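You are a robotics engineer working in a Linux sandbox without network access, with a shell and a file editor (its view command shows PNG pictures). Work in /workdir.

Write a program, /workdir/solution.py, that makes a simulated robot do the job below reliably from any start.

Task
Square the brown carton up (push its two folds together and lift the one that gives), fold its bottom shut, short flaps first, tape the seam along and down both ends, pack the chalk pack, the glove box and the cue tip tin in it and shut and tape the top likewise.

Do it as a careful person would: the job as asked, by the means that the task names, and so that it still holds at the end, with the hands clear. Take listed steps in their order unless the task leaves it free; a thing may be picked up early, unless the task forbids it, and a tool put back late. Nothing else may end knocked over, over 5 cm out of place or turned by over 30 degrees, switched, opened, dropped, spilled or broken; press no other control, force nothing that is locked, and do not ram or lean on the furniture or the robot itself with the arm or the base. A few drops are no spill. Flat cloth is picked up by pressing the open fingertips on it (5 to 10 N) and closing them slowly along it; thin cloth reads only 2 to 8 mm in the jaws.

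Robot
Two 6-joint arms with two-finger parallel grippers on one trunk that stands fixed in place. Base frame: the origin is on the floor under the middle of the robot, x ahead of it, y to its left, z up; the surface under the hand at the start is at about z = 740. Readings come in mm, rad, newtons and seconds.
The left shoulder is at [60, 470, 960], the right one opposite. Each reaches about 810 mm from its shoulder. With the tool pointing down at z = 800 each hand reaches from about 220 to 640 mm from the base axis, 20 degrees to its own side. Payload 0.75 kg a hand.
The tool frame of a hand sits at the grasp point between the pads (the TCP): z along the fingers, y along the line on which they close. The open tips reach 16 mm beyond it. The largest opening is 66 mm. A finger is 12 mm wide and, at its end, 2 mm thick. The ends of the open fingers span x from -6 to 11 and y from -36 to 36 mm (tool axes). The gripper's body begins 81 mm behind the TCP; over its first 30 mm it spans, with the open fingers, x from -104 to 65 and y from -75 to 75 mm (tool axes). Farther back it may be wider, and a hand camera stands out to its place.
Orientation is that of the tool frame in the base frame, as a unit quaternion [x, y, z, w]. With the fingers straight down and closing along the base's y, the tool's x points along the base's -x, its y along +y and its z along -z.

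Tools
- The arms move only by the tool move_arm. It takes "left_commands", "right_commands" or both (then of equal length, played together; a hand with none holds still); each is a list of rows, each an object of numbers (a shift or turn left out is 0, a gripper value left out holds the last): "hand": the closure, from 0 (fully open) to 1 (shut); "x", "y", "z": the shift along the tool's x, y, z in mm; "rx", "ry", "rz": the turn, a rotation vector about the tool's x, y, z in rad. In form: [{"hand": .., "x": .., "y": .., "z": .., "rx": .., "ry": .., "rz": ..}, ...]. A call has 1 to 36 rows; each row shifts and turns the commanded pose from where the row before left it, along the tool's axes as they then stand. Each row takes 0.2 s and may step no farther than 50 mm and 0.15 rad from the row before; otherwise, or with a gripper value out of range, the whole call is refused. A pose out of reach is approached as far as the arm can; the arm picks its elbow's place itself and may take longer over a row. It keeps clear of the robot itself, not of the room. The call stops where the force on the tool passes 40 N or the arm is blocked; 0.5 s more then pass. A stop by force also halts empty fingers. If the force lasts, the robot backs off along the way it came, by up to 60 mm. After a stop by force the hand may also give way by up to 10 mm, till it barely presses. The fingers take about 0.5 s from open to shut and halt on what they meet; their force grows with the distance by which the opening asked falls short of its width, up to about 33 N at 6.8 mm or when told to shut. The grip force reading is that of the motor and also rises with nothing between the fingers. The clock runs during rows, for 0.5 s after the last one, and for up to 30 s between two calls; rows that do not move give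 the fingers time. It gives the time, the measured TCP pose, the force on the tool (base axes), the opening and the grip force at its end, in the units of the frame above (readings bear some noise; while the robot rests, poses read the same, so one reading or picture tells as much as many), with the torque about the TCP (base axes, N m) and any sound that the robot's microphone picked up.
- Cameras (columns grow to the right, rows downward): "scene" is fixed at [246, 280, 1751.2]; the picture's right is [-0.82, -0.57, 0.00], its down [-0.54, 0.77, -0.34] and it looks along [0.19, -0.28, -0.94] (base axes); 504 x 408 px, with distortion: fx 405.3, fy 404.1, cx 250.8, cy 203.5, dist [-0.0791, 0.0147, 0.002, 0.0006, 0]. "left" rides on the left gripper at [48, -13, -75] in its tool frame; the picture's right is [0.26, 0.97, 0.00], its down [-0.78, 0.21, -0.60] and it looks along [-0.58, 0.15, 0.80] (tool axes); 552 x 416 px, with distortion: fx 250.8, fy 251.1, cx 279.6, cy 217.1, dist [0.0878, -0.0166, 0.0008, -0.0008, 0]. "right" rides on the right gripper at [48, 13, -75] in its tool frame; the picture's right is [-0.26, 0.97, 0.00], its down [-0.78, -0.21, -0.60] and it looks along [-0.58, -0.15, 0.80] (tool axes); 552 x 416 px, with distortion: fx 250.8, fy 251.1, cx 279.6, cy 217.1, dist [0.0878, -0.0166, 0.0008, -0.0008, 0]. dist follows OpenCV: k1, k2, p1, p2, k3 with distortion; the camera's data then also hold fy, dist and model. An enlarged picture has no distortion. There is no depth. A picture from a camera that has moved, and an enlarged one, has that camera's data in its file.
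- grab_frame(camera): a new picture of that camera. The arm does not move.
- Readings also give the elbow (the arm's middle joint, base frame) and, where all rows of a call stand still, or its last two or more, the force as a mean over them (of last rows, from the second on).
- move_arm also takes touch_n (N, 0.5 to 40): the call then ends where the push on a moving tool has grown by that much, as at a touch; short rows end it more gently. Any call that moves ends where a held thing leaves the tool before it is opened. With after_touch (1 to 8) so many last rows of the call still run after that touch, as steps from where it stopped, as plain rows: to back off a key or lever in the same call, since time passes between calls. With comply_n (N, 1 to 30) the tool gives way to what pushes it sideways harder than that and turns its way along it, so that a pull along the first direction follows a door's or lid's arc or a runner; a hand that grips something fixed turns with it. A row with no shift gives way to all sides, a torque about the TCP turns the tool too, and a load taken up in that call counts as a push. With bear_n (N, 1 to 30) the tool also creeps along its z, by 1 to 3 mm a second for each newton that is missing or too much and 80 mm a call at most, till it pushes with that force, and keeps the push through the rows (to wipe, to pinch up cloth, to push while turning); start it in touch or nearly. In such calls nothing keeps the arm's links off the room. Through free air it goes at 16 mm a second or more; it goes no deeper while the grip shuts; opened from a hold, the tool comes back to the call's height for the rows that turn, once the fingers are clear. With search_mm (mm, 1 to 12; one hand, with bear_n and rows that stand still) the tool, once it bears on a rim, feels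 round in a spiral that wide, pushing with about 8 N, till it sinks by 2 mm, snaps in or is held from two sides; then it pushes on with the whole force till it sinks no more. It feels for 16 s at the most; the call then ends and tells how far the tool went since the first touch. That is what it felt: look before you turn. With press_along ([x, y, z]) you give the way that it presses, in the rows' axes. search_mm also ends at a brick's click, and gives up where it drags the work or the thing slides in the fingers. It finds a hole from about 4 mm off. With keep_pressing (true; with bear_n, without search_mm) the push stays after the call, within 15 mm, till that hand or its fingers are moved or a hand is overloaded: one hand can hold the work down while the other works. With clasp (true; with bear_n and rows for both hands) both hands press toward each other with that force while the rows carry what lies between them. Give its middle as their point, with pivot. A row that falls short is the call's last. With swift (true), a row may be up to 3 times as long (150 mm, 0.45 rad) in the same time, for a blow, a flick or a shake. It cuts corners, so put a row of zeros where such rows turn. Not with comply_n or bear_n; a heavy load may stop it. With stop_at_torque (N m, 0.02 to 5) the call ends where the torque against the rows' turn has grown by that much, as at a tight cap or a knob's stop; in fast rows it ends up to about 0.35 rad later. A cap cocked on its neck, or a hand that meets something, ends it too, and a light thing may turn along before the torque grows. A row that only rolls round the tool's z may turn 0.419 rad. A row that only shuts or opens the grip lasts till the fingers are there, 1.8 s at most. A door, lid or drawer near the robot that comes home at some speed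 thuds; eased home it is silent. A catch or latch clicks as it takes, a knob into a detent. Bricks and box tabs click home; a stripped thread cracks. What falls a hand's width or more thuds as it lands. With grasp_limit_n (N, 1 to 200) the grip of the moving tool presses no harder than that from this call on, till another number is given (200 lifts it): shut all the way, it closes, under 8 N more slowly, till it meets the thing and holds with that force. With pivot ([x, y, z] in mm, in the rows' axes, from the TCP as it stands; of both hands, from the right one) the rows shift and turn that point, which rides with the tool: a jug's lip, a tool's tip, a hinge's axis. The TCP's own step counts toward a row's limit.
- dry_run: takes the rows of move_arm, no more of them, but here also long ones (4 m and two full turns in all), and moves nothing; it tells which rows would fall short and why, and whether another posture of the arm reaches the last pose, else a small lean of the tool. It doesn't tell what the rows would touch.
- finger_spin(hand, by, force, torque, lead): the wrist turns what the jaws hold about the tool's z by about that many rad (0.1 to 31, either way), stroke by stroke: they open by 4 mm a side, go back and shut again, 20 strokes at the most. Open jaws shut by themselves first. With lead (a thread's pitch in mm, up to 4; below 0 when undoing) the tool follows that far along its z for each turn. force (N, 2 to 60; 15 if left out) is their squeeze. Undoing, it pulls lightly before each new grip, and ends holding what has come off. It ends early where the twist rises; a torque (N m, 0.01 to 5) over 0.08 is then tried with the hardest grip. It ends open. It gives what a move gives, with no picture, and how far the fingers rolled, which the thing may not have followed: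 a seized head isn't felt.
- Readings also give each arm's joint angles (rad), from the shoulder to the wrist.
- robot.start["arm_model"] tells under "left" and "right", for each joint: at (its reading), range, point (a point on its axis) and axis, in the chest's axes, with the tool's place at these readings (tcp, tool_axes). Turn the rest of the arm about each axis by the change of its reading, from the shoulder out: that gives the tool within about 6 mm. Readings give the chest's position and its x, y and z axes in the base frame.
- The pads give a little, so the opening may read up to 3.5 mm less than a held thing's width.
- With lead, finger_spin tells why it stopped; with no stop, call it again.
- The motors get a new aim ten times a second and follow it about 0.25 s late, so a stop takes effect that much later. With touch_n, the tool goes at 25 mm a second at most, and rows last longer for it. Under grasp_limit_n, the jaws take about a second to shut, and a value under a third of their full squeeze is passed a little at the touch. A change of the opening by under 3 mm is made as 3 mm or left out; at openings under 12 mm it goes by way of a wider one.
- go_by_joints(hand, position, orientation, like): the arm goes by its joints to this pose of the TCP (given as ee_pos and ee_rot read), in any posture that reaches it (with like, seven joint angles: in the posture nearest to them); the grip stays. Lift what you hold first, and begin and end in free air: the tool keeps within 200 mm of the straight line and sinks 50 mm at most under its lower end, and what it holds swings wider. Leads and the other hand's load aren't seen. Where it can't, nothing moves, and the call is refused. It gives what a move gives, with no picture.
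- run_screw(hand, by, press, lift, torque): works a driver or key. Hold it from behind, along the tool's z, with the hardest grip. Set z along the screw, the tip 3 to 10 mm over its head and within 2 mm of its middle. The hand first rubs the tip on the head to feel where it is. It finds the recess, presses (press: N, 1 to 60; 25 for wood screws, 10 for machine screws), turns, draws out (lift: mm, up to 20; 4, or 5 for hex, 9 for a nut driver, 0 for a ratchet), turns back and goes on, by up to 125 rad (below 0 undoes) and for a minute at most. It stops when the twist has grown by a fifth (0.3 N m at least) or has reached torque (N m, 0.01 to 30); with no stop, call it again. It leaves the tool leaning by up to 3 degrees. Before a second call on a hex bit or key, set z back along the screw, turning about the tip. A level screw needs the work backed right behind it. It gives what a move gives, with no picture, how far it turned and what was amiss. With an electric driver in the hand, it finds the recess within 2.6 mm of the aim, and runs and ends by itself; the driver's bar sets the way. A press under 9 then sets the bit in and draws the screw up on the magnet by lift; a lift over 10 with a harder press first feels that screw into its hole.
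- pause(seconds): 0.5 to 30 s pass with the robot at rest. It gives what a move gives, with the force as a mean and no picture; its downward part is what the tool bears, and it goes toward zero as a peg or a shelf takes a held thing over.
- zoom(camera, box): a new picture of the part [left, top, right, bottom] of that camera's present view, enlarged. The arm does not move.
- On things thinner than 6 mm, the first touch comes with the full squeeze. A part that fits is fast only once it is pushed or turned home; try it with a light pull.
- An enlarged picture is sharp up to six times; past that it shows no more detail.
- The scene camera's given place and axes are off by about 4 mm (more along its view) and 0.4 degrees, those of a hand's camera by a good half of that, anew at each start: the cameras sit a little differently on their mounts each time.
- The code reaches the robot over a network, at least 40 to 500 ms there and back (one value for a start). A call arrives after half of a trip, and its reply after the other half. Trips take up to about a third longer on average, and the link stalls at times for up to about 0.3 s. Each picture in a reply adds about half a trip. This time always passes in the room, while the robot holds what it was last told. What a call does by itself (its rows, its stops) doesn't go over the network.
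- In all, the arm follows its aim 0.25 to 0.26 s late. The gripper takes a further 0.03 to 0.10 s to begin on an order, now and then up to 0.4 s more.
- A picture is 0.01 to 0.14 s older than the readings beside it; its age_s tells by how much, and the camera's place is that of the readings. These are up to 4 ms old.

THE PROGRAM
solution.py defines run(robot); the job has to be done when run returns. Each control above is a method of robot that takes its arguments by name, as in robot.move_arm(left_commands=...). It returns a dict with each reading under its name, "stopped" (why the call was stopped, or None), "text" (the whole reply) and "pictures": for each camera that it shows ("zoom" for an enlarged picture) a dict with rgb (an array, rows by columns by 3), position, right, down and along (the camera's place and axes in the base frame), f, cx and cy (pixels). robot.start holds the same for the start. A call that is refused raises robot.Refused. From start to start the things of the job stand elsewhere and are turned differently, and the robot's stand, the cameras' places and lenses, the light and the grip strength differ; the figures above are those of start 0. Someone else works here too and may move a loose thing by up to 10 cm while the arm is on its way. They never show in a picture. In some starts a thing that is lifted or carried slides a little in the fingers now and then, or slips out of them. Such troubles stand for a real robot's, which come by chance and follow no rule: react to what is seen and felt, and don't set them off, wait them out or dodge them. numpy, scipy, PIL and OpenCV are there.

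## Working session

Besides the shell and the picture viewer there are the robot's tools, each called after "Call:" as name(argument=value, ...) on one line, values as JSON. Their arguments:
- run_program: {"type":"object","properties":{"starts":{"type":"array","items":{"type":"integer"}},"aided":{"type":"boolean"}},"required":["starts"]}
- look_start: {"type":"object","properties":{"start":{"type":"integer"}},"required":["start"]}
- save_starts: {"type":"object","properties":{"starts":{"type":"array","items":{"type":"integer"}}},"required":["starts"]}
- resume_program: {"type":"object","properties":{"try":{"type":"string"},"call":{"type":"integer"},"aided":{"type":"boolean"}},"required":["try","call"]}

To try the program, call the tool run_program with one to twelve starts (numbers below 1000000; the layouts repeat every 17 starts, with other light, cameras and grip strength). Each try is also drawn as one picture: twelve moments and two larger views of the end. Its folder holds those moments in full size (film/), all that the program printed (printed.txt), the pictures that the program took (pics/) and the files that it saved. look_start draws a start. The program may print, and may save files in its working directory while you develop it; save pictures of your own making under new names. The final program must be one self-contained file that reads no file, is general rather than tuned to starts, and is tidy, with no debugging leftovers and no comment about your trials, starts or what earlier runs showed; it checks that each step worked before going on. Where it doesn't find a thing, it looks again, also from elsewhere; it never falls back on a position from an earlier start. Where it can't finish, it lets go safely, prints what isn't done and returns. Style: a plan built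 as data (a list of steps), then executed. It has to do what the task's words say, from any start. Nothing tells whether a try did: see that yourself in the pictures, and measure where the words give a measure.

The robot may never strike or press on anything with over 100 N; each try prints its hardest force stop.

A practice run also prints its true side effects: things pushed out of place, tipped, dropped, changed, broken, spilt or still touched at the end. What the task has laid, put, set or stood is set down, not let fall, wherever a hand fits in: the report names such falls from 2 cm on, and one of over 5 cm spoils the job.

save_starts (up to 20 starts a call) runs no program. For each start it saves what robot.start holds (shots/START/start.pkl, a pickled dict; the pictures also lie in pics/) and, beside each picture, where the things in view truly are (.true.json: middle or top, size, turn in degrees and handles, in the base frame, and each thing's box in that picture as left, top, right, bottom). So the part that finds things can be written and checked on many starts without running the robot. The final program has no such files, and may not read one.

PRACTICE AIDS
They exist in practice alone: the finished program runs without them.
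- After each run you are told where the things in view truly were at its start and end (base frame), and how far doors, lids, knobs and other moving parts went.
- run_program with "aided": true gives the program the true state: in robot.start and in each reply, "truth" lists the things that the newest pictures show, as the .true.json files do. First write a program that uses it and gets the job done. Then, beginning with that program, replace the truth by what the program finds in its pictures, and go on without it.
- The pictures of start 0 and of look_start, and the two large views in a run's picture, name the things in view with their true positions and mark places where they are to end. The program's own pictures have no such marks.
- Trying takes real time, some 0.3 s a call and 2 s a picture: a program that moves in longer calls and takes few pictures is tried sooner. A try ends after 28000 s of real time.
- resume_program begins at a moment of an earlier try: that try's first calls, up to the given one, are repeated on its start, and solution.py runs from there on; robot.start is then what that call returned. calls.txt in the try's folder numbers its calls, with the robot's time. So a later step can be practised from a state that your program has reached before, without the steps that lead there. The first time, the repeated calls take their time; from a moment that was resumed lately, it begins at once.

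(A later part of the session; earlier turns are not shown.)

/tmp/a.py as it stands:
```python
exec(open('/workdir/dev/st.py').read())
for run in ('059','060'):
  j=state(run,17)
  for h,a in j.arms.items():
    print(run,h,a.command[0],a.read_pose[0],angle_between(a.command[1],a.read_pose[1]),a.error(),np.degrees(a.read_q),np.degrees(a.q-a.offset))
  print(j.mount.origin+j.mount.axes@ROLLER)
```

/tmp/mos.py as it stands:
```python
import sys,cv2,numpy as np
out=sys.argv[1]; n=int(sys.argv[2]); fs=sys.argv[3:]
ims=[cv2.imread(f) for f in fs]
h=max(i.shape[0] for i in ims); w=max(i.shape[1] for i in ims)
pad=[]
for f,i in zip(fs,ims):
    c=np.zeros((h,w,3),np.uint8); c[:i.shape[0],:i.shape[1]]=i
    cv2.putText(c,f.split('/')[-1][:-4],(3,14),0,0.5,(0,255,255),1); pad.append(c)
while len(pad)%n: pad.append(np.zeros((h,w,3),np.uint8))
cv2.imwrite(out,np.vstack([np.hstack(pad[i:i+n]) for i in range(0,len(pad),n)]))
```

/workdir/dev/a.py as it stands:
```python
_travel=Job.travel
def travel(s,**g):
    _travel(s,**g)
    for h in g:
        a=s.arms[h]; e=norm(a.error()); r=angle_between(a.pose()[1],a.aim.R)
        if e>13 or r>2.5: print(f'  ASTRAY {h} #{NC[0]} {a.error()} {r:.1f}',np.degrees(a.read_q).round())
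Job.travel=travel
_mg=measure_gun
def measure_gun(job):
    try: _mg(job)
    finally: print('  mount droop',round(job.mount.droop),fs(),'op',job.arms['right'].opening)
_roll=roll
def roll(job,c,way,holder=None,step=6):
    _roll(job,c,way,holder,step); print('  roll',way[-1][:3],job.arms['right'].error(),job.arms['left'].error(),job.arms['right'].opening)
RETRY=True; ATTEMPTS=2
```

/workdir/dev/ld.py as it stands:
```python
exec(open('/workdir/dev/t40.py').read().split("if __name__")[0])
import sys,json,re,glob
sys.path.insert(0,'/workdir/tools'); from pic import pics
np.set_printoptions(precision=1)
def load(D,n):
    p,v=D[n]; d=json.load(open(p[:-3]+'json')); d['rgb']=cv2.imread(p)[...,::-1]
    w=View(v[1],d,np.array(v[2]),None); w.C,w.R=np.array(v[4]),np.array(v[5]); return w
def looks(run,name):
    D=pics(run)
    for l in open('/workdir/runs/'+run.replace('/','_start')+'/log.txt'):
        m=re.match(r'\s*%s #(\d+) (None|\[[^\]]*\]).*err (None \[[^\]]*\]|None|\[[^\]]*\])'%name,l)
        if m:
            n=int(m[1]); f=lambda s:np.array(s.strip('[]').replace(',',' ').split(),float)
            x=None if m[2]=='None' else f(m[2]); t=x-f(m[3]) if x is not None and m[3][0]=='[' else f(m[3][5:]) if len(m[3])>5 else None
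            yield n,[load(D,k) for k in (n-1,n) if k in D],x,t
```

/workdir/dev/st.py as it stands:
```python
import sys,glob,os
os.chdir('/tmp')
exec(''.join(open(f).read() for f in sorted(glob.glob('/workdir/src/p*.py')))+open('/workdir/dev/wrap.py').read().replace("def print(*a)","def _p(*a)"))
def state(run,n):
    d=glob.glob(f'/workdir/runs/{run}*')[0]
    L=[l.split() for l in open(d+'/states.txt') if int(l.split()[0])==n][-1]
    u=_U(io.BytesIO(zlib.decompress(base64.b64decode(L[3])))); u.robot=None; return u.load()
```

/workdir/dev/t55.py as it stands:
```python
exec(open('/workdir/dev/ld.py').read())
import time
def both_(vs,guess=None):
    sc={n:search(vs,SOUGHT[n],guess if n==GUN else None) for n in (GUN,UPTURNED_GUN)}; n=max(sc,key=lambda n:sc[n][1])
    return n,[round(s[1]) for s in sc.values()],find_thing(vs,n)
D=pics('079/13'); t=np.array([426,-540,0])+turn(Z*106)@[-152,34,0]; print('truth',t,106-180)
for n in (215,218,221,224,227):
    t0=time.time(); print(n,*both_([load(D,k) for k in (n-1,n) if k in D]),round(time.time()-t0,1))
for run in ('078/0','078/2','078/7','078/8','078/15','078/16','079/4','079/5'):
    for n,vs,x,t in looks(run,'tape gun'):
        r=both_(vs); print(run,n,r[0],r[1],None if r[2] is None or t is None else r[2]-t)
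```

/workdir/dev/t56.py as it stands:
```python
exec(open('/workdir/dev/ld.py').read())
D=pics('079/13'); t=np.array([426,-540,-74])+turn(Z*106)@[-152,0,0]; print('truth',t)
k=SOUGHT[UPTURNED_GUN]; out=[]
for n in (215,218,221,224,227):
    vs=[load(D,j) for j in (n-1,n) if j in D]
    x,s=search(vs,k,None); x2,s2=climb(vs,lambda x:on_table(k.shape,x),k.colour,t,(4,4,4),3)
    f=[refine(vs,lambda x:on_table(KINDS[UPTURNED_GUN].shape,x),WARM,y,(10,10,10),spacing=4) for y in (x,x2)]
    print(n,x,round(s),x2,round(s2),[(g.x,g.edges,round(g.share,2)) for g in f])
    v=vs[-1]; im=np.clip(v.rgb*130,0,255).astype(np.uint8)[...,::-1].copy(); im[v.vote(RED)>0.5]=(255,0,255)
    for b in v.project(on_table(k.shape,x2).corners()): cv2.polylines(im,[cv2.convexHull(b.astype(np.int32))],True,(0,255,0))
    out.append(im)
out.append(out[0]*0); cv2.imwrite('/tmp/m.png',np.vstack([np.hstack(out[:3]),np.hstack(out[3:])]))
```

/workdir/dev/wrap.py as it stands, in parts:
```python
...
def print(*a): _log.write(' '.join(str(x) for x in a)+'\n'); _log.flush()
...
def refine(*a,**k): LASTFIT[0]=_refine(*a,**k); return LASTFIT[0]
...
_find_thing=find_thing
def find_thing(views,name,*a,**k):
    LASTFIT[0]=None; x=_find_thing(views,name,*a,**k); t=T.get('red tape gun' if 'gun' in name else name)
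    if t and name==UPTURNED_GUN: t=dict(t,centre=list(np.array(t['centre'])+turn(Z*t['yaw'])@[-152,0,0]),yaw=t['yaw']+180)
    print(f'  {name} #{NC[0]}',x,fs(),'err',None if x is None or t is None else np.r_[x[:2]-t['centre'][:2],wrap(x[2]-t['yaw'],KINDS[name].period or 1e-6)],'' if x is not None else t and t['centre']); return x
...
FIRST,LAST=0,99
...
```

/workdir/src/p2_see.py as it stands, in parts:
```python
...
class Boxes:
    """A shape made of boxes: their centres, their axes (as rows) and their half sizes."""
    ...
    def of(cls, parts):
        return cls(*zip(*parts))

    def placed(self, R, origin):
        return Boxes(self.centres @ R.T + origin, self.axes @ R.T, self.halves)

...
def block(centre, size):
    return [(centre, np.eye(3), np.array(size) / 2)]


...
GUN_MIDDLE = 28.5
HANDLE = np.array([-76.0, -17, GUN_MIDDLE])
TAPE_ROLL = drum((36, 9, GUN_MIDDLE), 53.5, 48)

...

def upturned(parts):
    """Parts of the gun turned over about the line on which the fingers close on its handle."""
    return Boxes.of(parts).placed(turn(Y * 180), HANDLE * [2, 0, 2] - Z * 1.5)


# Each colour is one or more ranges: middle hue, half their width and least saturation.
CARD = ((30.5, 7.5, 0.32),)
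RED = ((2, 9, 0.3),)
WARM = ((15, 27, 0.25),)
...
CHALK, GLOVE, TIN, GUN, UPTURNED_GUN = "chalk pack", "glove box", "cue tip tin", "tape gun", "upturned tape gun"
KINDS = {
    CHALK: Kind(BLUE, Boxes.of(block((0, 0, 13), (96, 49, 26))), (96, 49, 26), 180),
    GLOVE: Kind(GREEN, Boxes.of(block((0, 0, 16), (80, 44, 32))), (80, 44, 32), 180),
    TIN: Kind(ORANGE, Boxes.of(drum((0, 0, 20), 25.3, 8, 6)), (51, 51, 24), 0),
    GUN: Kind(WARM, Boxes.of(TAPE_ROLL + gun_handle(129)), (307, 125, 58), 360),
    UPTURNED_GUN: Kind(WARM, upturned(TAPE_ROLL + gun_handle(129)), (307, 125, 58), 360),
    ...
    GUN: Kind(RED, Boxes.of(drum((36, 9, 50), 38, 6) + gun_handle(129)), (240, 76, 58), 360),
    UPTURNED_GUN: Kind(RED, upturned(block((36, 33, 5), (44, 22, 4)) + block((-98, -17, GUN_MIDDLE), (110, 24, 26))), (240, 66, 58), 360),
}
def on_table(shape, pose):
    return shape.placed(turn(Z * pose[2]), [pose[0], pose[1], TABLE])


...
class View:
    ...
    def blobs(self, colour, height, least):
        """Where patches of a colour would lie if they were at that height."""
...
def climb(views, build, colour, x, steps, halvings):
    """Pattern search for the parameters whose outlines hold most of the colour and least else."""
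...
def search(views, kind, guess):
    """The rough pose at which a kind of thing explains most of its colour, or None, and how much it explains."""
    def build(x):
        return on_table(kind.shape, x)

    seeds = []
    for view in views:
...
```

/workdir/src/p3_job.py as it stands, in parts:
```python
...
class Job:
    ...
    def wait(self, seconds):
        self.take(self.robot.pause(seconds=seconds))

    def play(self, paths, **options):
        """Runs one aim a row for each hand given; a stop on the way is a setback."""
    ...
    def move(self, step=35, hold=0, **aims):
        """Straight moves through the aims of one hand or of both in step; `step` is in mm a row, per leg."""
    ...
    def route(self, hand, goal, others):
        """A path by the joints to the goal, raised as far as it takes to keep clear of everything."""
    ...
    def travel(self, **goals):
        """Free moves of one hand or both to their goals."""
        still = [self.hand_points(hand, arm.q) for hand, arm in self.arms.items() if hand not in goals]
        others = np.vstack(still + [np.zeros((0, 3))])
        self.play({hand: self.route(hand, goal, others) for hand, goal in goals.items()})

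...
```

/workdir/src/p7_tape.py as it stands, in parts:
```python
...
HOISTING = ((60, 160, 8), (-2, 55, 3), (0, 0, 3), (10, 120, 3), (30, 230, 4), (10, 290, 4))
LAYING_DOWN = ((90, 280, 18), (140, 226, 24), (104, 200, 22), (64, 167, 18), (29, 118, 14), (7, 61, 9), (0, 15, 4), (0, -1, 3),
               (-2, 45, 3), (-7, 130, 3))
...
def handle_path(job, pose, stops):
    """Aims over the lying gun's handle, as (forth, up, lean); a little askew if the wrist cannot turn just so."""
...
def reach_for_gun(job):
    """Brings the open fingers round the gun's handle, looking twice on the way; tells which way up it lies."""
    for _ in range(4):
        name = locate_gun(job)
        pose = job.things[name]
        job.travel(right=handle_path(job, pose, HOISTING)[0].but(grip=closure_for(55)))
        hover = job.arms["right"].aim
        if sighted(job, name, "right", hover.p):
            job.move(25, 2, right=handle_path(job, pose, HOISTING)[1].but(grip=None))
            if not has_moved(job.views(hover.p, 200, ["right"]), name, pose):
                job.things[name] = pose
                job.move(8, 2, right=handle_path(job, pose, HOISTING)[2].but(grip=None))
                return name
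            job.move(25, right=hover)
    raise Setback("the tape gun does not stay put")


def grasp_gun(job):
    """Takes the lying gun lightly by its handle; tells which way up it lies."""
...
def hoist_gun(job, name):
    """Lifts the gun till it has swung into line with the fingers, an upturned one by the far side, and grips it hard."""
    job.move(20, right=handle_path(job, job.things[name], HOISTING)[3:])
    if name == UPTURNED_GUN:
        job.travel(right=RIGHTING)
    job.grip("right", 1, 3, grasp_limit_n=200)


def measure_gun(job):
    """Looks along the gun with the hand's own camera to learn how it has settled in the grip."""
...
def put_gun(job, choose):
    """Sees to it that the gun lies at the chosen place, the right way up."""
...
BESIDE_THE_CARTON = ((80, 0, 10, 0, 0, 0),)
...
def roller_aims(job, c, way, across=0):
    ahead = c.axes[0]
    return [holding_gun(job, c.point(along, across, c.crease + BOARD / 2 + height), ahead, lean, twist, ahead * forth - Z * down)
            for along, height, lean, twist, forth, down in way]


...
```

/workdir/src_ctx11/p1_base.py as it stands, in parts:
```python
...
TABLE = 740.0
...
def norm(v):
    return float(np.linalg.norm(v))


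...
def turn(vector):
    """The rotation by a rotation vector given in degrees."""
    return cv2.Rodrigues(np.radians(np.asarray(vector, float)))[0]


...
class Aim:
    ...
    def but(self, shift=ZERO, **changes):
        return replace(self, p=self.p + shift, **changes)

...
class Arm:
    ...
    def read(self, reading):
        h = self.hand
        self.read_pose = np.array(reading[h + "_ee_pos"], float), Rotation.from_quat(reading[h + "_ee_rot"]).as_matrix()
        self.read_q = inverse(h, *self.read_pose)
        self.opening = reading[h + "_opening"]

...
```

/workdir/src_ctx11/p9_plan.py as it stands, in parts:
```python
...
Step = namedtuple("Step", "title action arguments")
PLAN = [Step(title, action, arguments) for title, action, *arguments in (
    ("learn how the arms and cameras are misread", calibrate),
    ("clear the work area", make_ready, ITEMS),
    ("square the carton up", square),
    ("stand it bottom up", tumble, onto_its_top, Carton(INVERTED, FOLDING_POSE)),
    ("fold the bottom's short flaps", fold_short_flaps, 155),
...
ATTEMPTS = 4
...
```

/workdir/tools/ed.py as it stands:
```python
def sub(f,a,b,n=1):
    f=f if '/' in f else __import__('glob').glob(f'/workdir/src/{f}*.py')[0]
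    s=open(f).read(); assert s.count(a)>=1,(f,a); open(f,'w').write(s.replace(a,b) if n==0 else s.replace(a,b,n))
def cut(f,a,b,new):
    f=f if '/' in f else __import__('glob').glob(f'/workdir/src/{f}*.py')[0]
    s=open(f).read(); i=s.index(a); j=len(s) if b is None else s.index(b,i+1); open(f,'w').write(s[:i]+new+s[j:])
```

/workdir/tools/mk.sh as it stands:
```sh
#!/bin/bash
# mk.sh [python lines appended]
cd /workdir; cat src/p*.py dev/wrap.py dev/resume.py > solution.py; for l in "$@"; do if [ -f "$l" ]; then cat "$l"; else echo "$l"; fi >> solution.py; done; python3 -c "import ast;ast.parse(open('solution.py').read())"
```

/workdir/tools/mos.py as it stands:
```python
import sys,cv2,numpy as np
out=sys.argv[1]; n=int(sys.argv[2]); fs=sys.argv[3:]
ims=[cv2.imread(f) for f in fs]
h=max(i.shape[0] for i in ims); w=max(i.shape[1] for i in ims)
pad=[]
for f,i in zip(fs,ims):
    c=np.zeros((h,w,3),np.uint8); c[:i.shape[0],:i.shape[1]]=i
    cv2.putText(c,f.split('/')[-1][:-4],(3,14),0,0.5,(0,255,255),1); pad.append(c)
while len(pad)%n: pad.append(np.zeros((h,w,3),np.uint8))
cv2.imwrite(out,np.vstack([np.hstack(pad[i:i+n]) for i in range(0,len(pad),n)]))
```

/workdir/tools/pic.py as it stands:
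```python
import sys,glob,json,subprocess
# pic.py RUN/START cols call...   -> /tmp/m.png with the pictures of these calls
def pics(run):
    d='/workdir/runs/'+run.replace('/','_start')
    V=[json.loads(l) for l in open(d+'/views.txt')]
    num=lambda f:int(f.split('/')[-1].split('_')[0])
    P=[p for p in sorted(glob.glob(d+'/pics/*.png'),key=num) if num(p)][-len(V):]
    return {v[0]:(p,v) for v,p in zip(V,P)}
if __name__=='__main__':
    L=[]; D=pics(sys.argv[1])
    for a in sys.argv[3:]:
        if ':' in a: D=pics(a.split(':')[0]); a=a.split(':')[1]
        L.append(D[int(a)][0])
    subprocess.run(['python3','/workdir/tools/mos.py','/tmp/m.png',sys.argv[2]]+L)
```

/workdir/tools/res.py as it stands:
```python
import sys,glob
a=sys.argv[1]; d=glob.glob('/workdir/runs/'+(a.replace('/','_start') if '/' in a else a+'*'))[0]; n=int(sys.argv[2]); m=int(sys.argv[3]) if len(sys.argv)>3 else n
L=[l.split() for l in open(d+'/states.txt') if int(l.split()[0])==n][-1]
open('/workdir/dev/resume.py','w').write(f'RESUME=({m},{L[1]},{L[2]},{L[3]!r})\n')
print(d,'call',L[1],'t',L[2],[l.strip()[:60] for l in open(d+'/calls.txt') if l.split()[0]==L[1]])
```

View /tmp/m.png

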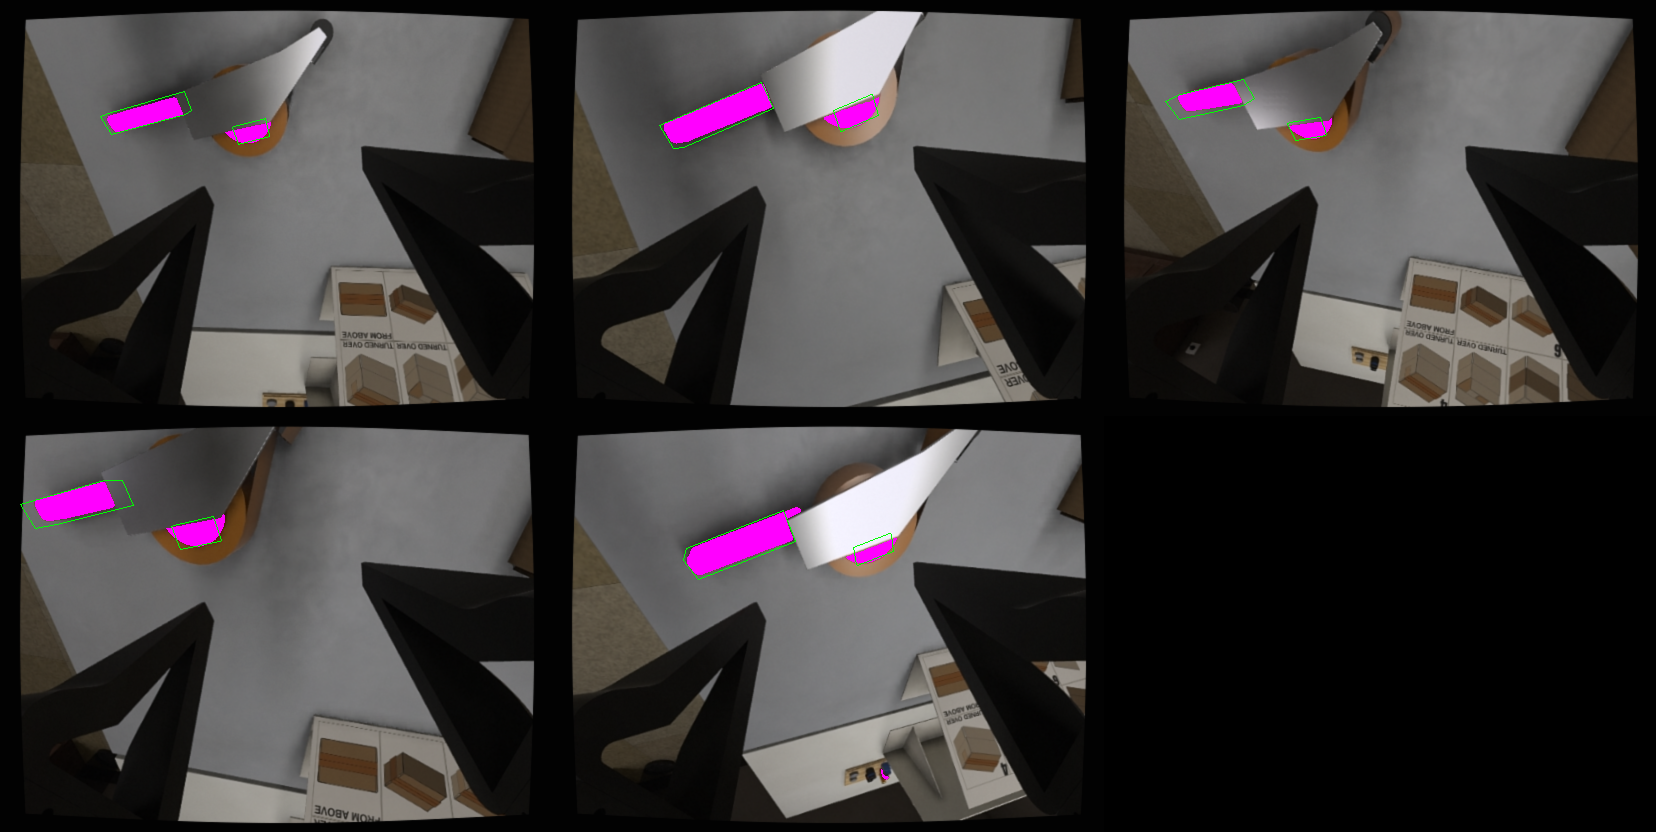

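```bash
cd /workdir; cat > dev/t57.py <<'E'
exec(open('/workdir/dev/ld.py').read())
D=pics('079/13'); t=np.array([426,-540,-74])+turn(Z*106)@[-152,0,0]
vs=[load(D,j) for j in (215,217,218,221,224,226,227) if j in D]
sh=KINDS[UPTURNED_GUN].shape
def b(x): return on_table(sh.placed(np.eye(3),-HANDLE).placed(turn([x[4],x[5],0]),HANDLE+Z*x[3]),x[:3])
f=refine(vs,b,WARM,[462,-690,-75,-4,0,4],(10,10,10,8,8,8),(8,4,3,3),spacing=4); print(t,f.x,f.doubt,f.edges,f.share)
E
python3 dev/t57.py
```

```text
[ 467.9 -686.1  -74. ] [ 459.6 -690.1  -75.3  -10.1    0.6    5.4] [0.7 0.6 0.1 0.6 0.4 0.3] 557 0.8072463768115942
```

```bash
cd /workdir; python3 - <<'E'
exec(open('tools/ed.py').read())
cut('p2','def upturned(parts):','''

# Each colour''','''def upturned(parts):
    """Parts of the gun turned over about the line on which the fingers close on its handle, which then sinks."""
    return Boxes.of(parts).placed(np.eye(3), -HANDLE).placed(turn(Y * 184.5), HANDLE - Z * UPTURNED_SAG)
''')
sub('p2','TAPE_ROLL = drum','UPTURNED_SAG = 9.0\nTAPE_ROLL = drum')
sub('p2','upturned(block((36, 33, 5), (44, 22, 4)) + block((-98, -17, GUN_MIDDLE), (110, 24, 26))), (240, 66, 58), 360)','upturned(block((-101, -17, GUN_MIDDLE), (102, 23, 24)) + block((36, 33, 5), (46, 22, 4))), (240, 60, 58), 360)')
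cut('p2','''    def build(x):
        return on_table(kind.shape, x)

    seeds''','''def find_thing''','''    anchor = kind.shape.centres[0] * [1, 1, 0]
    shape = kind.shape.placed(np.eye(3), -anchor)

    def build(x):
        return on_table(shape, x)

    seeds = []
    for view in views:
        for p in view.blobs(kind.colour, TABLE + 0.8 * kind.size[2], 0.15 * kind.size[1] ** 2):
            if 200 < p[0] < 800 and abs(p[1]) < 800 and all(norm(p - s) > 30 for s in seeds):
                seeds.append(p)
    starts = [(p[0], p[1], yaw) for p in seeds for yaw in range(0, max(kind.period, 1), 60)]
    starts += [] if guess is None else [guess + turn(Z * guess[2]) @ anchor]
    if not starts:
        return None, 0.0
    steps = np.array([kind.size[1] / 4, kind.size[1] / 4, 16 * bool(kind.period)])
    x, _ = max((climb(views, build, kind.colour, s, steps, 3) for s in starts), key=lambda r: r[1])
    x, score = climb(views, build, kind.colour, x, steps / 4, 3)
    return x - turn(Z * x[2]) @ anchor, score


''')
sub('p7','''                job.move(8, 2, right=handle_path(job, pose, HOISTING)[2].but(grip=None))''','''                job.move(8, 2, right=handle_path(job, pose, HOISTING)[2].but(-Z * UPTURNED_SAG * (name != GUN), grip=None))''')
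E
python3 dev/t55.py | cut -c1-100 | head -24; python3 dev/t56.py | cut -c1-200
```

```text
truth [ 435.2 -695.5    0. ] -74
215 upturned tape gun [-4, 2240] [ 457.1 -690.   -75.8] 0.4
218 upturned tape gun [-2202, 4220] [ 460.  -689.2  -75. ] 0.3
221 upturned tape gun [-1728, 1480] [ 458.  -691.8  -75.9] 0.3
224 upturned tape gun [0, 2490] [ 456.8 -690.3  -76. ] 0.3
227 upturned tape gun [-821, 4292] [ 458.4 -689.8  -75.7] 0.3
078/0 201 tape gun [14146, 5310] [0.2 4.2 1. ]
078/0 204 tape gun [14808, 5424] [-0.6  2.9  1.1]
078/0 207 tape gun [8330, 5443] [1.2 2.1 1.1]
078/0 237 tape gun [14112, 5136] [0.8 4.8 0.5]
078/0 424 tape gun [13713, 5138] [0.6 4.6 0.5]
078/0 427 tape gun [14754, 5305] [0.1 3.2 0.6]
078/0 430 tape gun [8242, 5534] [1.3 2.  0.6]
078/0 460 tape gun [13647, 5111] [0.7 4.4 0.6]
078/2 184 tape gun [7063, 2794] [ 3.1 -1.4 -0.3]
078/2 187 tape gun [7540, 3485] [ 0.1 -1.6 -0.2]
078/2 190 upturned tape gun [761, 3770] [ -19.4  -11.8 -742.4]
078/2 218 tape gun [6970, 2820] [ 3.1 -1.  -0.3]
078/7 202 tape gun [12779, 4199] [-2.3 -4.8  1.2]
078/7 205 tape gun [13218, 4905] [-2.9 -5.4  1. ]
078/7 208 tape gun [6322, 5038] [  -3.1   -4.8 -768. ]
078/7 236 tape gun [13613, 4687] [-1.2 -5.2  1.2]
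078/7 448 tape gun [13672, 4705] [-1.4 -5.3  1.3]
078/7 451 tape gun [13460, 4620] [-2.5 -6.   1.1]
truth [ 467.9 -686.1  -74. ]
215 [ 459.1 -693.   285. ] 2240 [ 460.9 -691.1  -74. ] 2127 [(array([ 457.1, -690. ,  284.2]), 80, np.float64(0.82)), (array([ 457.2, -689.9,  -75.8]), 81, np.float64(0.83))]
218 [ 459.4 -690.2  285. ] 4220 [ 458.9 -689.1  -75. ] 4197 [(array([ 460. , -689.2,  285. ]), 149, np.float64(0.81)), (array([ 460. , -689.2,  -75. ]), 147, np.float64(0.8))]
221 [ 460.9 -696.3  285. ] 1480 [ 463.9 -696.1  -74. ] 1466 [(array([ 458. , -691.8,  284.1]), 186, np.float64(0.86)), (array([ 462.7, -691.1,  -74.5]), 164, np.float64(0.83))]
224 [ 458.1 -693.6  284. ] 2490 [ 460.9 -695.1  -75. ] 2559 [(array([ 456.8, -690.3,  284. ]), 133, np.float64(0.81)), (array([ 459.9, -689.9,  -75. ]), 137, np.float64(0.82))]
227 [ 457.1 -686.5  284. ] 4292 [ 459.9 -688.1  -75. ] 4327 [(array([ 458.4, -689.8,  284.3]), 170, np.float64(0.87)), (array([ 458.5, -689.8,  -75.7]), 170, np.float64(0.87))]
```

```bash
cd /workdir; cat > dev/drop.py <<'E'
_lg=locate_gun
def locate_gun(job):
    try: return _lg(job)
    finally: print('  TRUE',{k:v for k,v in T.get('red tape gun',{}).items() if k in('centre','yaw','tilt','foot_top_z','n')})
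def drops(job):
    rnd=np.random.default_rng(SEED); c=job.carton
    for k in range(NDROP):
        hoist_gun(job,grasp_gun(job)); measure_gun(job)
        a=job.arms['right']; b=roller_aims(job,c,BESIDE_THE_CARTON,-240)[0]; h=handle_path(job,job.gun_home,LAYING_DOWN)[0]
        if rnd.random()<0.5: job.travel(right=b); b=h
        path=job.route('right',b,np.zeros((0,3))); i=int(rnd.integers(0,len(path)))
        job.play({'right':[x.but(grip=1 if j<i else 0.3) for j,x in enumerate(path)]}) if False else None
        try: job.play({'right':[x.but(grip=1 if j<i else 0.3) for j,x in enumerate(path)]})
        except Setback as e: print('  ',e)
        print('== drop',k,'row',i,'of',len(path),path[i].tcp,f'#{NC[0]}')
        job.wait(1)
        put_gun(job,gun_aside)
SEED,NDROP=1,6
PLAN[8]=Step('drops',drops,()); LAST=8; ATTEMPTS=1
E
python3 tools/res.py 079/13 7; tools/mk.sh dev/drop.py
```

```text
/workdir/runs/079_start13 call 209 t 443.6 ['209 443.6 s move_arm']
```

Call:
resume_program(try="079_start13", call=209, aided=true)

```text
start 13: the program ran to its end; ended at 449 s after 2 calls; force stops 0; side effects: none; picture: runs/082_start13/film.png
truly, at the start (base frame, mm): brown carton middle [455.0, -55.0, 742.0], turned -90.0 degrees; chalk pack middle [620.0, 269.0, 753.0], turned -163.0 degrees; brown carton inside top [410.0, -55.0, 818.0], turned -90.0 degrees; glove box middle [552.0, 107.0, 756.0], turned 0.0 degrees; cue tip tin middle [470.0, 214.0, 752.0], turned 68.0 degrees; brown carton front bottom flap middle [366.0, -55.0, 742.0], turned to 0.0 degrees (shut 90.0, open 0.0); brown carton left bottom flap middle [370.0, -20.0, 748.0], turned to 0.0 degrees (shut 90.0, open 0.0); brown carton back bottom flap middle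 [366.0, -205.0, 751.0], turned to 0.0 degrees (shut 90.0, open 0.0); brown carton left wall middle [455.0, -20.0, 748.0], turned to 2.0 degrees (shut 90.0, open 0.0); brown carton back wall middle [455.0, -205.0, 751.0], turned to 178.0 degrees (shut 90.0, open 0.0); brown carton left top flap middle [540.0, -20.0, 748.0], turned to 0.0 degrees (shut 90.0, open 0.0); brown carton front top flap middle [544.0, -55.0, 742.0], turned to 0.0 degrees (shut 90.0, open 0.0); brown carton back top flap middle [544.0, -205.0, 751.0], turned to 0.0 degrees (shut 90.0, open 0.0)
truly, at the end (base frame, mm): brown carton middle [344.0, -181.0, 866.0], turned 3.0 degrees; chalk pack middle [620.0, 269.0, 753.0], turned -163.0 degrees; brown carton inside top [340.0, -104.0, 911.0], turned 3.0 degrees; glove box middle [336.0, 222.0, 756.0], turned 1.0 degrees; cue tip tin middle [470.0, 214.0, 752.0], turned 68.0 degrees; brown carton back bottom flap middle [344.0, -65.0, 917.0], turned to 90.3 degrees (shut 90.0, open 0.0); brown carton right bottom flap middle [417.0, -98.0, 913.0], turned to 90.1 degrees (shut 90.0, open 0.0); brown carton front bottom flap middle [342.0, -142.0, 917.0], turned to 90.3 degrees (shut 90.0, open 0.0); brown carton back wall middle [342.0, -27.0, 866.0], turned to 92.4 degrees (shut 90.0, open 0.0); brown carton right wall middle [455.0, -98.0, 866.0], turned to 87.6 degrees (shut 90.0, open 0.0); brown carton left bottom flap middle [270.0, -109.0, 913.0], turned to 90.1 degrees (shut 90.0, open 0.0); brown carton left wall middle [231.0, -109.0, 866.0], turned to 87.6 degrees (shut 90.0, open 0.0); brown carton back top flap middle [342.0, -28.0, 778.0], turned to 1.9 degrees (shut 90.0, open 0.0); brown carton front top flap middle [344.0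, -180.0, 778.0], turned to 0.2 degrees (shut 90.0, open 0.0); brown carton left top flap middle [231.0, -109.0, 782.0], turned to -0.0 degrees (shut 90.0, open 0.0); red tape gun middle [397.0, -591.0, 767.0], turned 117.0 degrees
truly, parts that move: brown carton front bottom flap turns from 90 (shut) to 0 (open) degrees: 0 at the start, -1.7 to 90.3 on the way, 90.3 at the end; brown carton left bottom flap turns from 90 (shut) to 0 (open) degrees: 0 at the start, 0 to 150.3 on the way, 90.1 at the end; brown carton back bottom flap turns from 90 (shut) to 0 (open) degrees: 0 at the start, 0 to 90.3 on the way, 90.3 at the end; brown carton left wall turns from 90 (shut) to 0 (open) degrees: 2 at the start, 2 to 135 on the way, 87.6 at the end; brown carton back wall turns from 90 (shut) to 0 (open) degrees: 178 at the start, 45 to 178 on the way, 92.4 at the end; brown carton left top flap turns from 90 (shut) to 0 (open) degrees: 0 at the start, 0 to 0 on the way, -0 at the end; brown carton front top flap turns from 90 (shut) to 0 (open) degrees: 0 at the start, -0.9 to 3.4 on the way, 0.2 at the end; brown carton back top flap turns from 90 (shut) to 0 (open) degrees: 0 at the start, -1.4 to 3.8 on the way, 1.9 at the end
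```

```bash
cd /workdir; cat runs/082_start13/log.txt | cut -c1-250
```

```text
== 7 lay the tape gun down t=444 #210
  SOUND heard 448.7 thud
  STOP 448.7 stopped in row 16 (right hand): the held thing left the tool; the commanded pose is now the measured one
put_gun <lay_gun_down <travel <play 
EXC <run_path>.Setback: a move was stopped: stopped in row 16 (right hand): the held thing left the tool; the commanded pose is now the measured one
```

```bash
cd /workdir; sed -i 's/LAST=8; ATTEMPTS=1/LAST=8; ATTEMPTS=2; RETRY=True/' dev/drop.py; tools/mk.sh dev/a.py dev/drop.py
```

```text
(no output)
```

Call:
resume_program(try="079_start13", call=209, aided=true)

```text
start 13: the program ran to its end; ended at 719 s after 137 calls; force stops 0; side effects: none; picture: runs/083_start13/film.png
truly, at the start (base frame, mm): brown carton middle [455.0, -55.0, 742.0], turned -90.0 degrees; chalk pack middle [620.0, 269.0, 753.0], turned -163.0 degrees; brown carton inside top [410.0, -55.0, 818.0], turned -90.0 degrees; glove box middle [552.0, 107.0, 756.0], turned 0.0 degrees; cue tip tin middle [470.0, 214.0, 752.0], turned 68.0 degrees; brown carton front bottom flap middle [366.0, -55.0, 742.0], turned to 0.0 degrees (shut 90.0, open 0.0); brown carton left bottom flap middle [370.0, -20.0, 748.0], turned to 0.0 degrees (shut 90.0, open 0.0); brown carton back bottom flap middle [366.0, -205.0, 751.0], turned to 0.0 degrees (shut 90.0, open 0.0); brown carton left wall middle [455.0, -20.0, 748.0], turned to 2.0 degrees (shut 90.0, open 0.0); brown carton back wall middle [455.0, -205.0, 751.0], turned to 178.0 degrees (shut 90.0, open 0.0); brown carton left top flap middle [540.0, -20.0, 748.0], turned to 0.0 degrees (shut 90.0, open 0.0);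 brown carton front top flap middle [544.0, -55.0, 742.0], turned to 0.0 degrees (shut 90.0, open 0.0); brown carton back top flap middle [544.0, -205.0, 751.0], turned to 0.0 degrees (shut 90.0, open 0.0)
truly, at the end (base frame, mm): brown carton middle [344.0, -181.0, 866.0], turned 3.0 degrees; chalk pack middle [620.0, 269.0, 753.0], turned -163.0 degrees; brown carton inside top [340.0, -104.0, 911.0], turned 3.0 degrees; glove box middle [336.0, 222.0, 756.0], turned 1.0 degrees; red tape gun middle [424.0, -408.0, 789.0], turned -6.0 degrees; brown carton back bottom flap middle [344.0, -65.0, 917.0], turned to 90.3 degrees (shut 90.0, open 0.0); brown carton right bottom flap middle [417.0, -98.0, 913.0], turned to 90.1 degrees (shut 90.0, open 0.0); brown carton front bottom flap middle [342.0, -142.0, 917.0], turned to 90.3 degrees (shut 90.0, open 0.0); brown carton left bottom flap middle [270.0, -109.0, 913.0], turned to 90.1 degrees (shut 90.0, open 0.0); brown carton back wall middle [342.0, -27.0, 866.0], turned to 92.4 degrees (shut 90.0, open 0.0); brown carton front top flap middle [344.0, -180.0, 778.0], turned to 0.2 degrees (shut 90.0, open 0.0); brown carton right wall middle [455.0, -98.0, 866.0], turned to 87.6 degrees (shut 90.0, open 0.0); brown carton left wall middle [231.0, -109.0, 866.0], turned to 87.6 degrees (shut 90.0, open 0.0); brown carton right top flap middle [455.0, -98.0, 782.0], turned to 0.0 degrees (shut 90.0, open 0.0)
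truly, parts that move: brown carton front bottom flap turns from 90 (shut) to 0 (open) degrees: 0 at the start, 0 to 90.3 on the way, 90.3 at the end; brown carton left bottom flap turns from 90 (shut) to 0 (open) degrees: 0 at the start, 0 to 90.1 on the way, 90.1 at the end; brown carton back bottom flap turns from 90 (shut) to 0 (open) degrees: 0 at the start, 0 to 90.3 on the way, 90.3 at the end; brown carton left wall turns from 90 (shut) to 0 (open) degrees: 2 at the start, 2 to 87.6 on the way, 87.6 at the end; brown carton back wall turns from 90 (shut) to 0 (open) degrees: 178 at the start, 92.4 to 178 on the way, 92.4 at the end; brown carton left top flap turns from 90 (shut) to 0 (open) degrees: 0 at the start, 0 to 0 on the way, -0 at the end; brown carton front top flap turns from 90 (shut) to 0 (open) degrees: 0 at the start, 0 to 0.2 on the way, 0.2 at the end; brown carton back top flap turns from 90 (shut) to 0 (open) degrees: 0 at the start, 0 to 0 on the way, 0 at the end
```

```bash
cd /workdir; cat runs/083_start13/log.txt | cut -c1-170
```

```text
== 7 lay the tape gun down t=444 #210
  STOP 456.4 stopped in row 8 (right hand): the held thing left the tool; the commanded pose is now the measured one
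Setback while trying to lay the tape gun down: a move was stopped: stopped in row 8 (right hand): the held thing left the tool; the commanded pose is now the measured one
  upturned tape gun #219 [ 398.3 -393.6   -6.2] n40 s0.87 d1.7 err [126.1   8.5 176.8] 
  TRUE {'centre': [424.0, -410.0, 789.0], 'yaw': -3.0, 'tilt': 90, 'foot_top_z': [676.0, 903.0], 'n': 219}
  upturned tape gun #222 [ 398.  -393.    -6.2] n38 s0.83 d1.9 err [125.8   9.  176.8] 
  TRUE {'centre': [424.0, -410.0, 789.0], 'yaw': -3.0, 'tilt': 90, 'foot_top_z': [676.0, 903.0], 'n': 222}
  upturned tape gun #225 [ 392.1 -393.6   -5.6] n38 s0.73 d1.6 err [119.9   8.4 177.4] 
Setback while trying to lay the tape gun down: the tape gun's handle is not between the fingers
  upturned tape gun #234 [ 398.9 -389.7   -8.1] n39 s0.83 d1.9 err [126.4   5.  176.9] 
  TRUE {'centre': [424.0, -408.0, 789.0], 'yaw': -5.0, 'tilt': 90, 'foot_top_z': [676.0, 903.0], 'n': 234}
  upturned tape gun #237 [ 399.2 -389.7   -8.1] n40 s0.85 d1.9 err [126.6   5.  176.9] 
  TRUE {'centre': [424.0, -408.0, 789.0], 'yaw': -5.0, 'tilt': 90, 'foot_top_z': [676.0, 903.0], 'n': 237}
  upturned tape gun #240 [ 371.5 -387.6   -8. ] n38 s0.73 d2.5 err [ 98.9   7.1 177. ] 
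  upturned tape gun #243 [ 399.  -390.8   -8.1] n38 s0.86 d2.1 err [126.4   3.9 176.9] 
  TRUE {'centre': [424.0, -408.0, 789.0], 'yaw': -5.0, 'tilt': 90, 'foot_top_z': [676.0, 903.0], 'n': 243}
  upturned tape gun #246 [ 372.9 -387.9   -7.7] n38 s0.73 d3.7 err [100.3   6.8 177.3] 
  upturned tape gun #249 [ 398.9 -390.    -8.1] n39 s0.81 d1.9 err [126.3   4.7 176.9] 
  TRUE {'centre': [424.0, -408.0, 789.0], 'yaw': -5.0, 'tilt': 90, 'foot_top_z': [676.0, 903.0], 'n': 249}
  upturned tape gun #252 [ 363.2 -386.1   -8. ] n45 s0.80 d2.2 err [ 90.7   8.6 177. ] 
  upturned tape gun #255 None n36 s1.00 d9.9 err None [np.float64(272.5784058900547), np.float64(-394.75232710235593), np.float64(789.0)]
  upturned tape gun #258 None n33 s1.00 d4.1 err None [np.float64(272.5784058900547), np.float64(-394.75232710235593), np.float64(789.0)]
  tape gun #261 None n0 s0.00 d10.0 err None [424.0, -408.0, 789.0]
  upturned tape gun #264 [ 396.  -389.1   -7.8] n56 s0.97 d1.6 err [123.4   5.6 177.2] 
  TRUE {'centre': [424.0, -408.0, 789.0], 'yaw': -5.0, 'tilt': 90, 'foot_top_z': [676.0, 903.0], 'n': 264}
  upturned tape gun #267 [ 379.5 -388.3   -7.5] n43 s0.80 d3.2 err [107.    6.5 177.5] 
Setback while trying to lay the tape gun down: the tape gun does not stay put
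  upturned tape gun #270 [ 399.1 -390.5   -8.1] n41 s0.87 d1.8 err [126.5   4.3 176.9] 
  TRUE {'centre': [424.0, -408.0, 789.0], 'yaw': -5.0, 'tilt': 90, 'foot_top_z': [676.0, 903.0], 'n': 270}
  upturned tape gun #273 [ 399.1 -390.9   -8.1] n45 s0.90 d1.6 err [126.5   3.8 176.9] 
  TRUE {'centre': [424.0, -408.0, 789.0], 'yaw': -5.0, 'tilt': 90, 'foot_top_z': [676.0, 903.0], 'n': 273}
  upturned tape gun #276 [ 370.1 -387.5   -7.8] n44 s0.72 d2.3 err [ 97.5   7.2 177.2] 
  upturned tape gun #279 [ 398.4 -389.7   -8.1] n39 s0.81 d1.8 err [125.8   5.1 176.9] 
  TRUE {'centre': [424.0, -408.0, 789.0], 'yaw': -5.0, 'tilt': 90, 'foot_top_z': [676.0, 903.0], 'n': 279}
  upturned tape gun #282 None n40 s0.78 d4.0 err None [np.float64(272.5784058900547), np.float64(-394.75232710235593), np.float64(789.0)]
  upturned tape gun #285 [ 398.6 -390.2   -8.1] n40 s0.85 d1.8 err [126.1   4.5 176.9] 
  TRUE {'centre': [424.0, -408.0, 789.0], 'yaw': -5.0, 'tilt': 90, 'foot_top_z': [676.0, 903.0], 'n': 285}
  upturned tape gun #288 None n36 s0.75 d4.8 err None [np.float64(272.5784058900547), np.float64(-394.75232710235593), np.float64(789.0)]
  upturned tape gun #291 [ 398.8 -389.8   -8.1] n41 s0.85 d1.8 err [126.2   4.9 176.9] 
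  TRUE {'centre': [424.0, -408.0, 789.0], 'yaw': -5.0, 'tilt': 90, 'foot_top_z': [676.0, 903.0], 'n': 291}
  upturned tape gun #294 None n35 s0.76 d5.2 err None [np.float64(272.5784058900547), np.float64(-394.75232710235593), np.float64(789.0)]
Setback while trying to lay the tape gun down: the tape gun does not stay put
  upturned tape gun #298 [ 398.8 -391.1   -8.2] n39 s0.95 d1.7 err [126.2   3.6 176.8] 
  TRUE {'centre': [424.0, -408.0, 789.0], 'yaw': -5.0, 'tilt': 90, 'foot_top_z': [676.0, 903.0], 'n': 298}
  upturned tape gun #301 [ 399.  -389.7   -8.1] n40 s0.85 d1.9 err [126.4   5.  176.9] 
  TRUE {'centre': [424.0, -408.0, 789.0], 'yaw': -5.0, 'tilt': 90, 'foot_top_z': [676.0, 903.0], 'n': 301}
  upturned tape gun #304 None n37 s0.77 d4.1 err None [np.float64(272.5784058900547), np.float64(-394.75232710235593), np.float64(789.0)]
  upturned tape gun #307 None n32 s1.00 d9.9 err None [np.float64(272.5784058900547), np.float64(-394.75232710235593), np.float64(789.0)]
  upturned tape gun #310 [ 388.8 -393.5   -8.2] n35 s0.97 d3.9 err [116.2   1.3 176.8] 
  TRUE {'centre': [424.0, -408.0, 789.0], 'yaw': -5.0, 'tilt': 90, 'foot_top_z': [676.0, 903.0], 'n': 310}
  upturned tape gun #313 [ 385.6 -382.7   -2.1] n40 s0.63 d2.8 err [ 113.1   12.  -177.1] 
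Setback while trying to lay the tape gun down: the tape gun's handle is not between the fingers
  upturned tape gun #322 [ 399.5 -389.2   -9.1] n43 s0.86 d1.7 err [126.6   2.9 176.9] 
  TRUE {'centre': [424.0, -408.0, 789.0], 'yaw': -6.0, 'tilt': 90, 'foot_top_z': [676.0, 903.0], 'n': 322}
  upturned tape gun #325 [ 399.4 -388.    -9.1] n41 s0.82 d1.8 err [126.5   4.1 176.9] 
  TRUE {'centre': [424.0, -408.0, 789.0], 'yaw': -6.0, 'tilt': 90, 'foot_top_z': [676.0, 903.0], 'n': 325}
  upturned tape gun #328 [ 378.1 -383.3   -5.7] n46 s0.73 d2.1 err [ 105.3    8.9 -179.7] 
  upturned tape gun #331 [ 399.1 -388.    -9. ] n40 s0.70 d1.7 err [126.3   4.1 177. ] 
  TRUE {'centre': [424.0, -408.0, 789.0], 'yaw': -6.0, 'tilt': 90, 'foot_top_z': [676.0, 903.0], 'n': 331}
  upturned tape gun #334 [ 362.1 -383.9   -8.8] n38 s0.81 d3.7 err [ 89.3   8.2 177.2] 
  upturned tape gun #337 [ 399.2 -388.5   -9.1] n40 s0.83 d1.9 err [126.4   3.6 176.9] 
  TRUE {'centre': [424.0, -408.0, 789.0], 'yaw': -6.0, 'tilt': 90, 'foot_top_z': [676.0, 903.0], 'n': 337}
  upturned tape gun #340 [ 366.  -385.1   -9.7] n44 s0.63 d2.5 err [ 93.1   7.  176.3] 
  upturned tape gun #343 [ 399.5 -387.2   -8.6] n37 s0.66 d1.7 err [126.6   4.9 177.4] 
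  TRUE {'centre': [424.0, -408.0, 789.0], 'yaw': -6.0, 'tilt': 90, 'foot_top_z': [676.0, 903.0], 'n': 343}
  upturned tape gun #346 [ 372.5 -385.6   -8.3] n42 s0.68 d2.4 err [ 99.7   6.6 177.7] 
Setback while trying to lay the tape gun down: the tape gun does not stay put
GAVE UP
```

```bash
cd /workdir; python3 tools/pic.py 083/13 3 218 219 225 227 264 310; ls runs/083_start13/film | tail -3; grep -n "" runs/083_start13/calls.txt | sed -n 208,222p
```

```text
09_651s.png
10_691s.png
11_719s.png
208:208 440.2 s move_arm
209:209 443.6 s move_arm
210:210 443.9 s grab_frame
211:211 452.2 s move_arm
212:212 453.6 s move_arm
213:213 456.4 s move_arm
214:214 459.6 s move_arm
215:215 463.0 s move_arm
216:216 464.6 s move_arm
217:217 471.1 s move_arm
218:218 471.5 s zoom
219:219 472.1 s grab_frame
220:220 473.5 s move_arm
221:221 473.9 s zoom
222:222 474.3 s grab_frame
```

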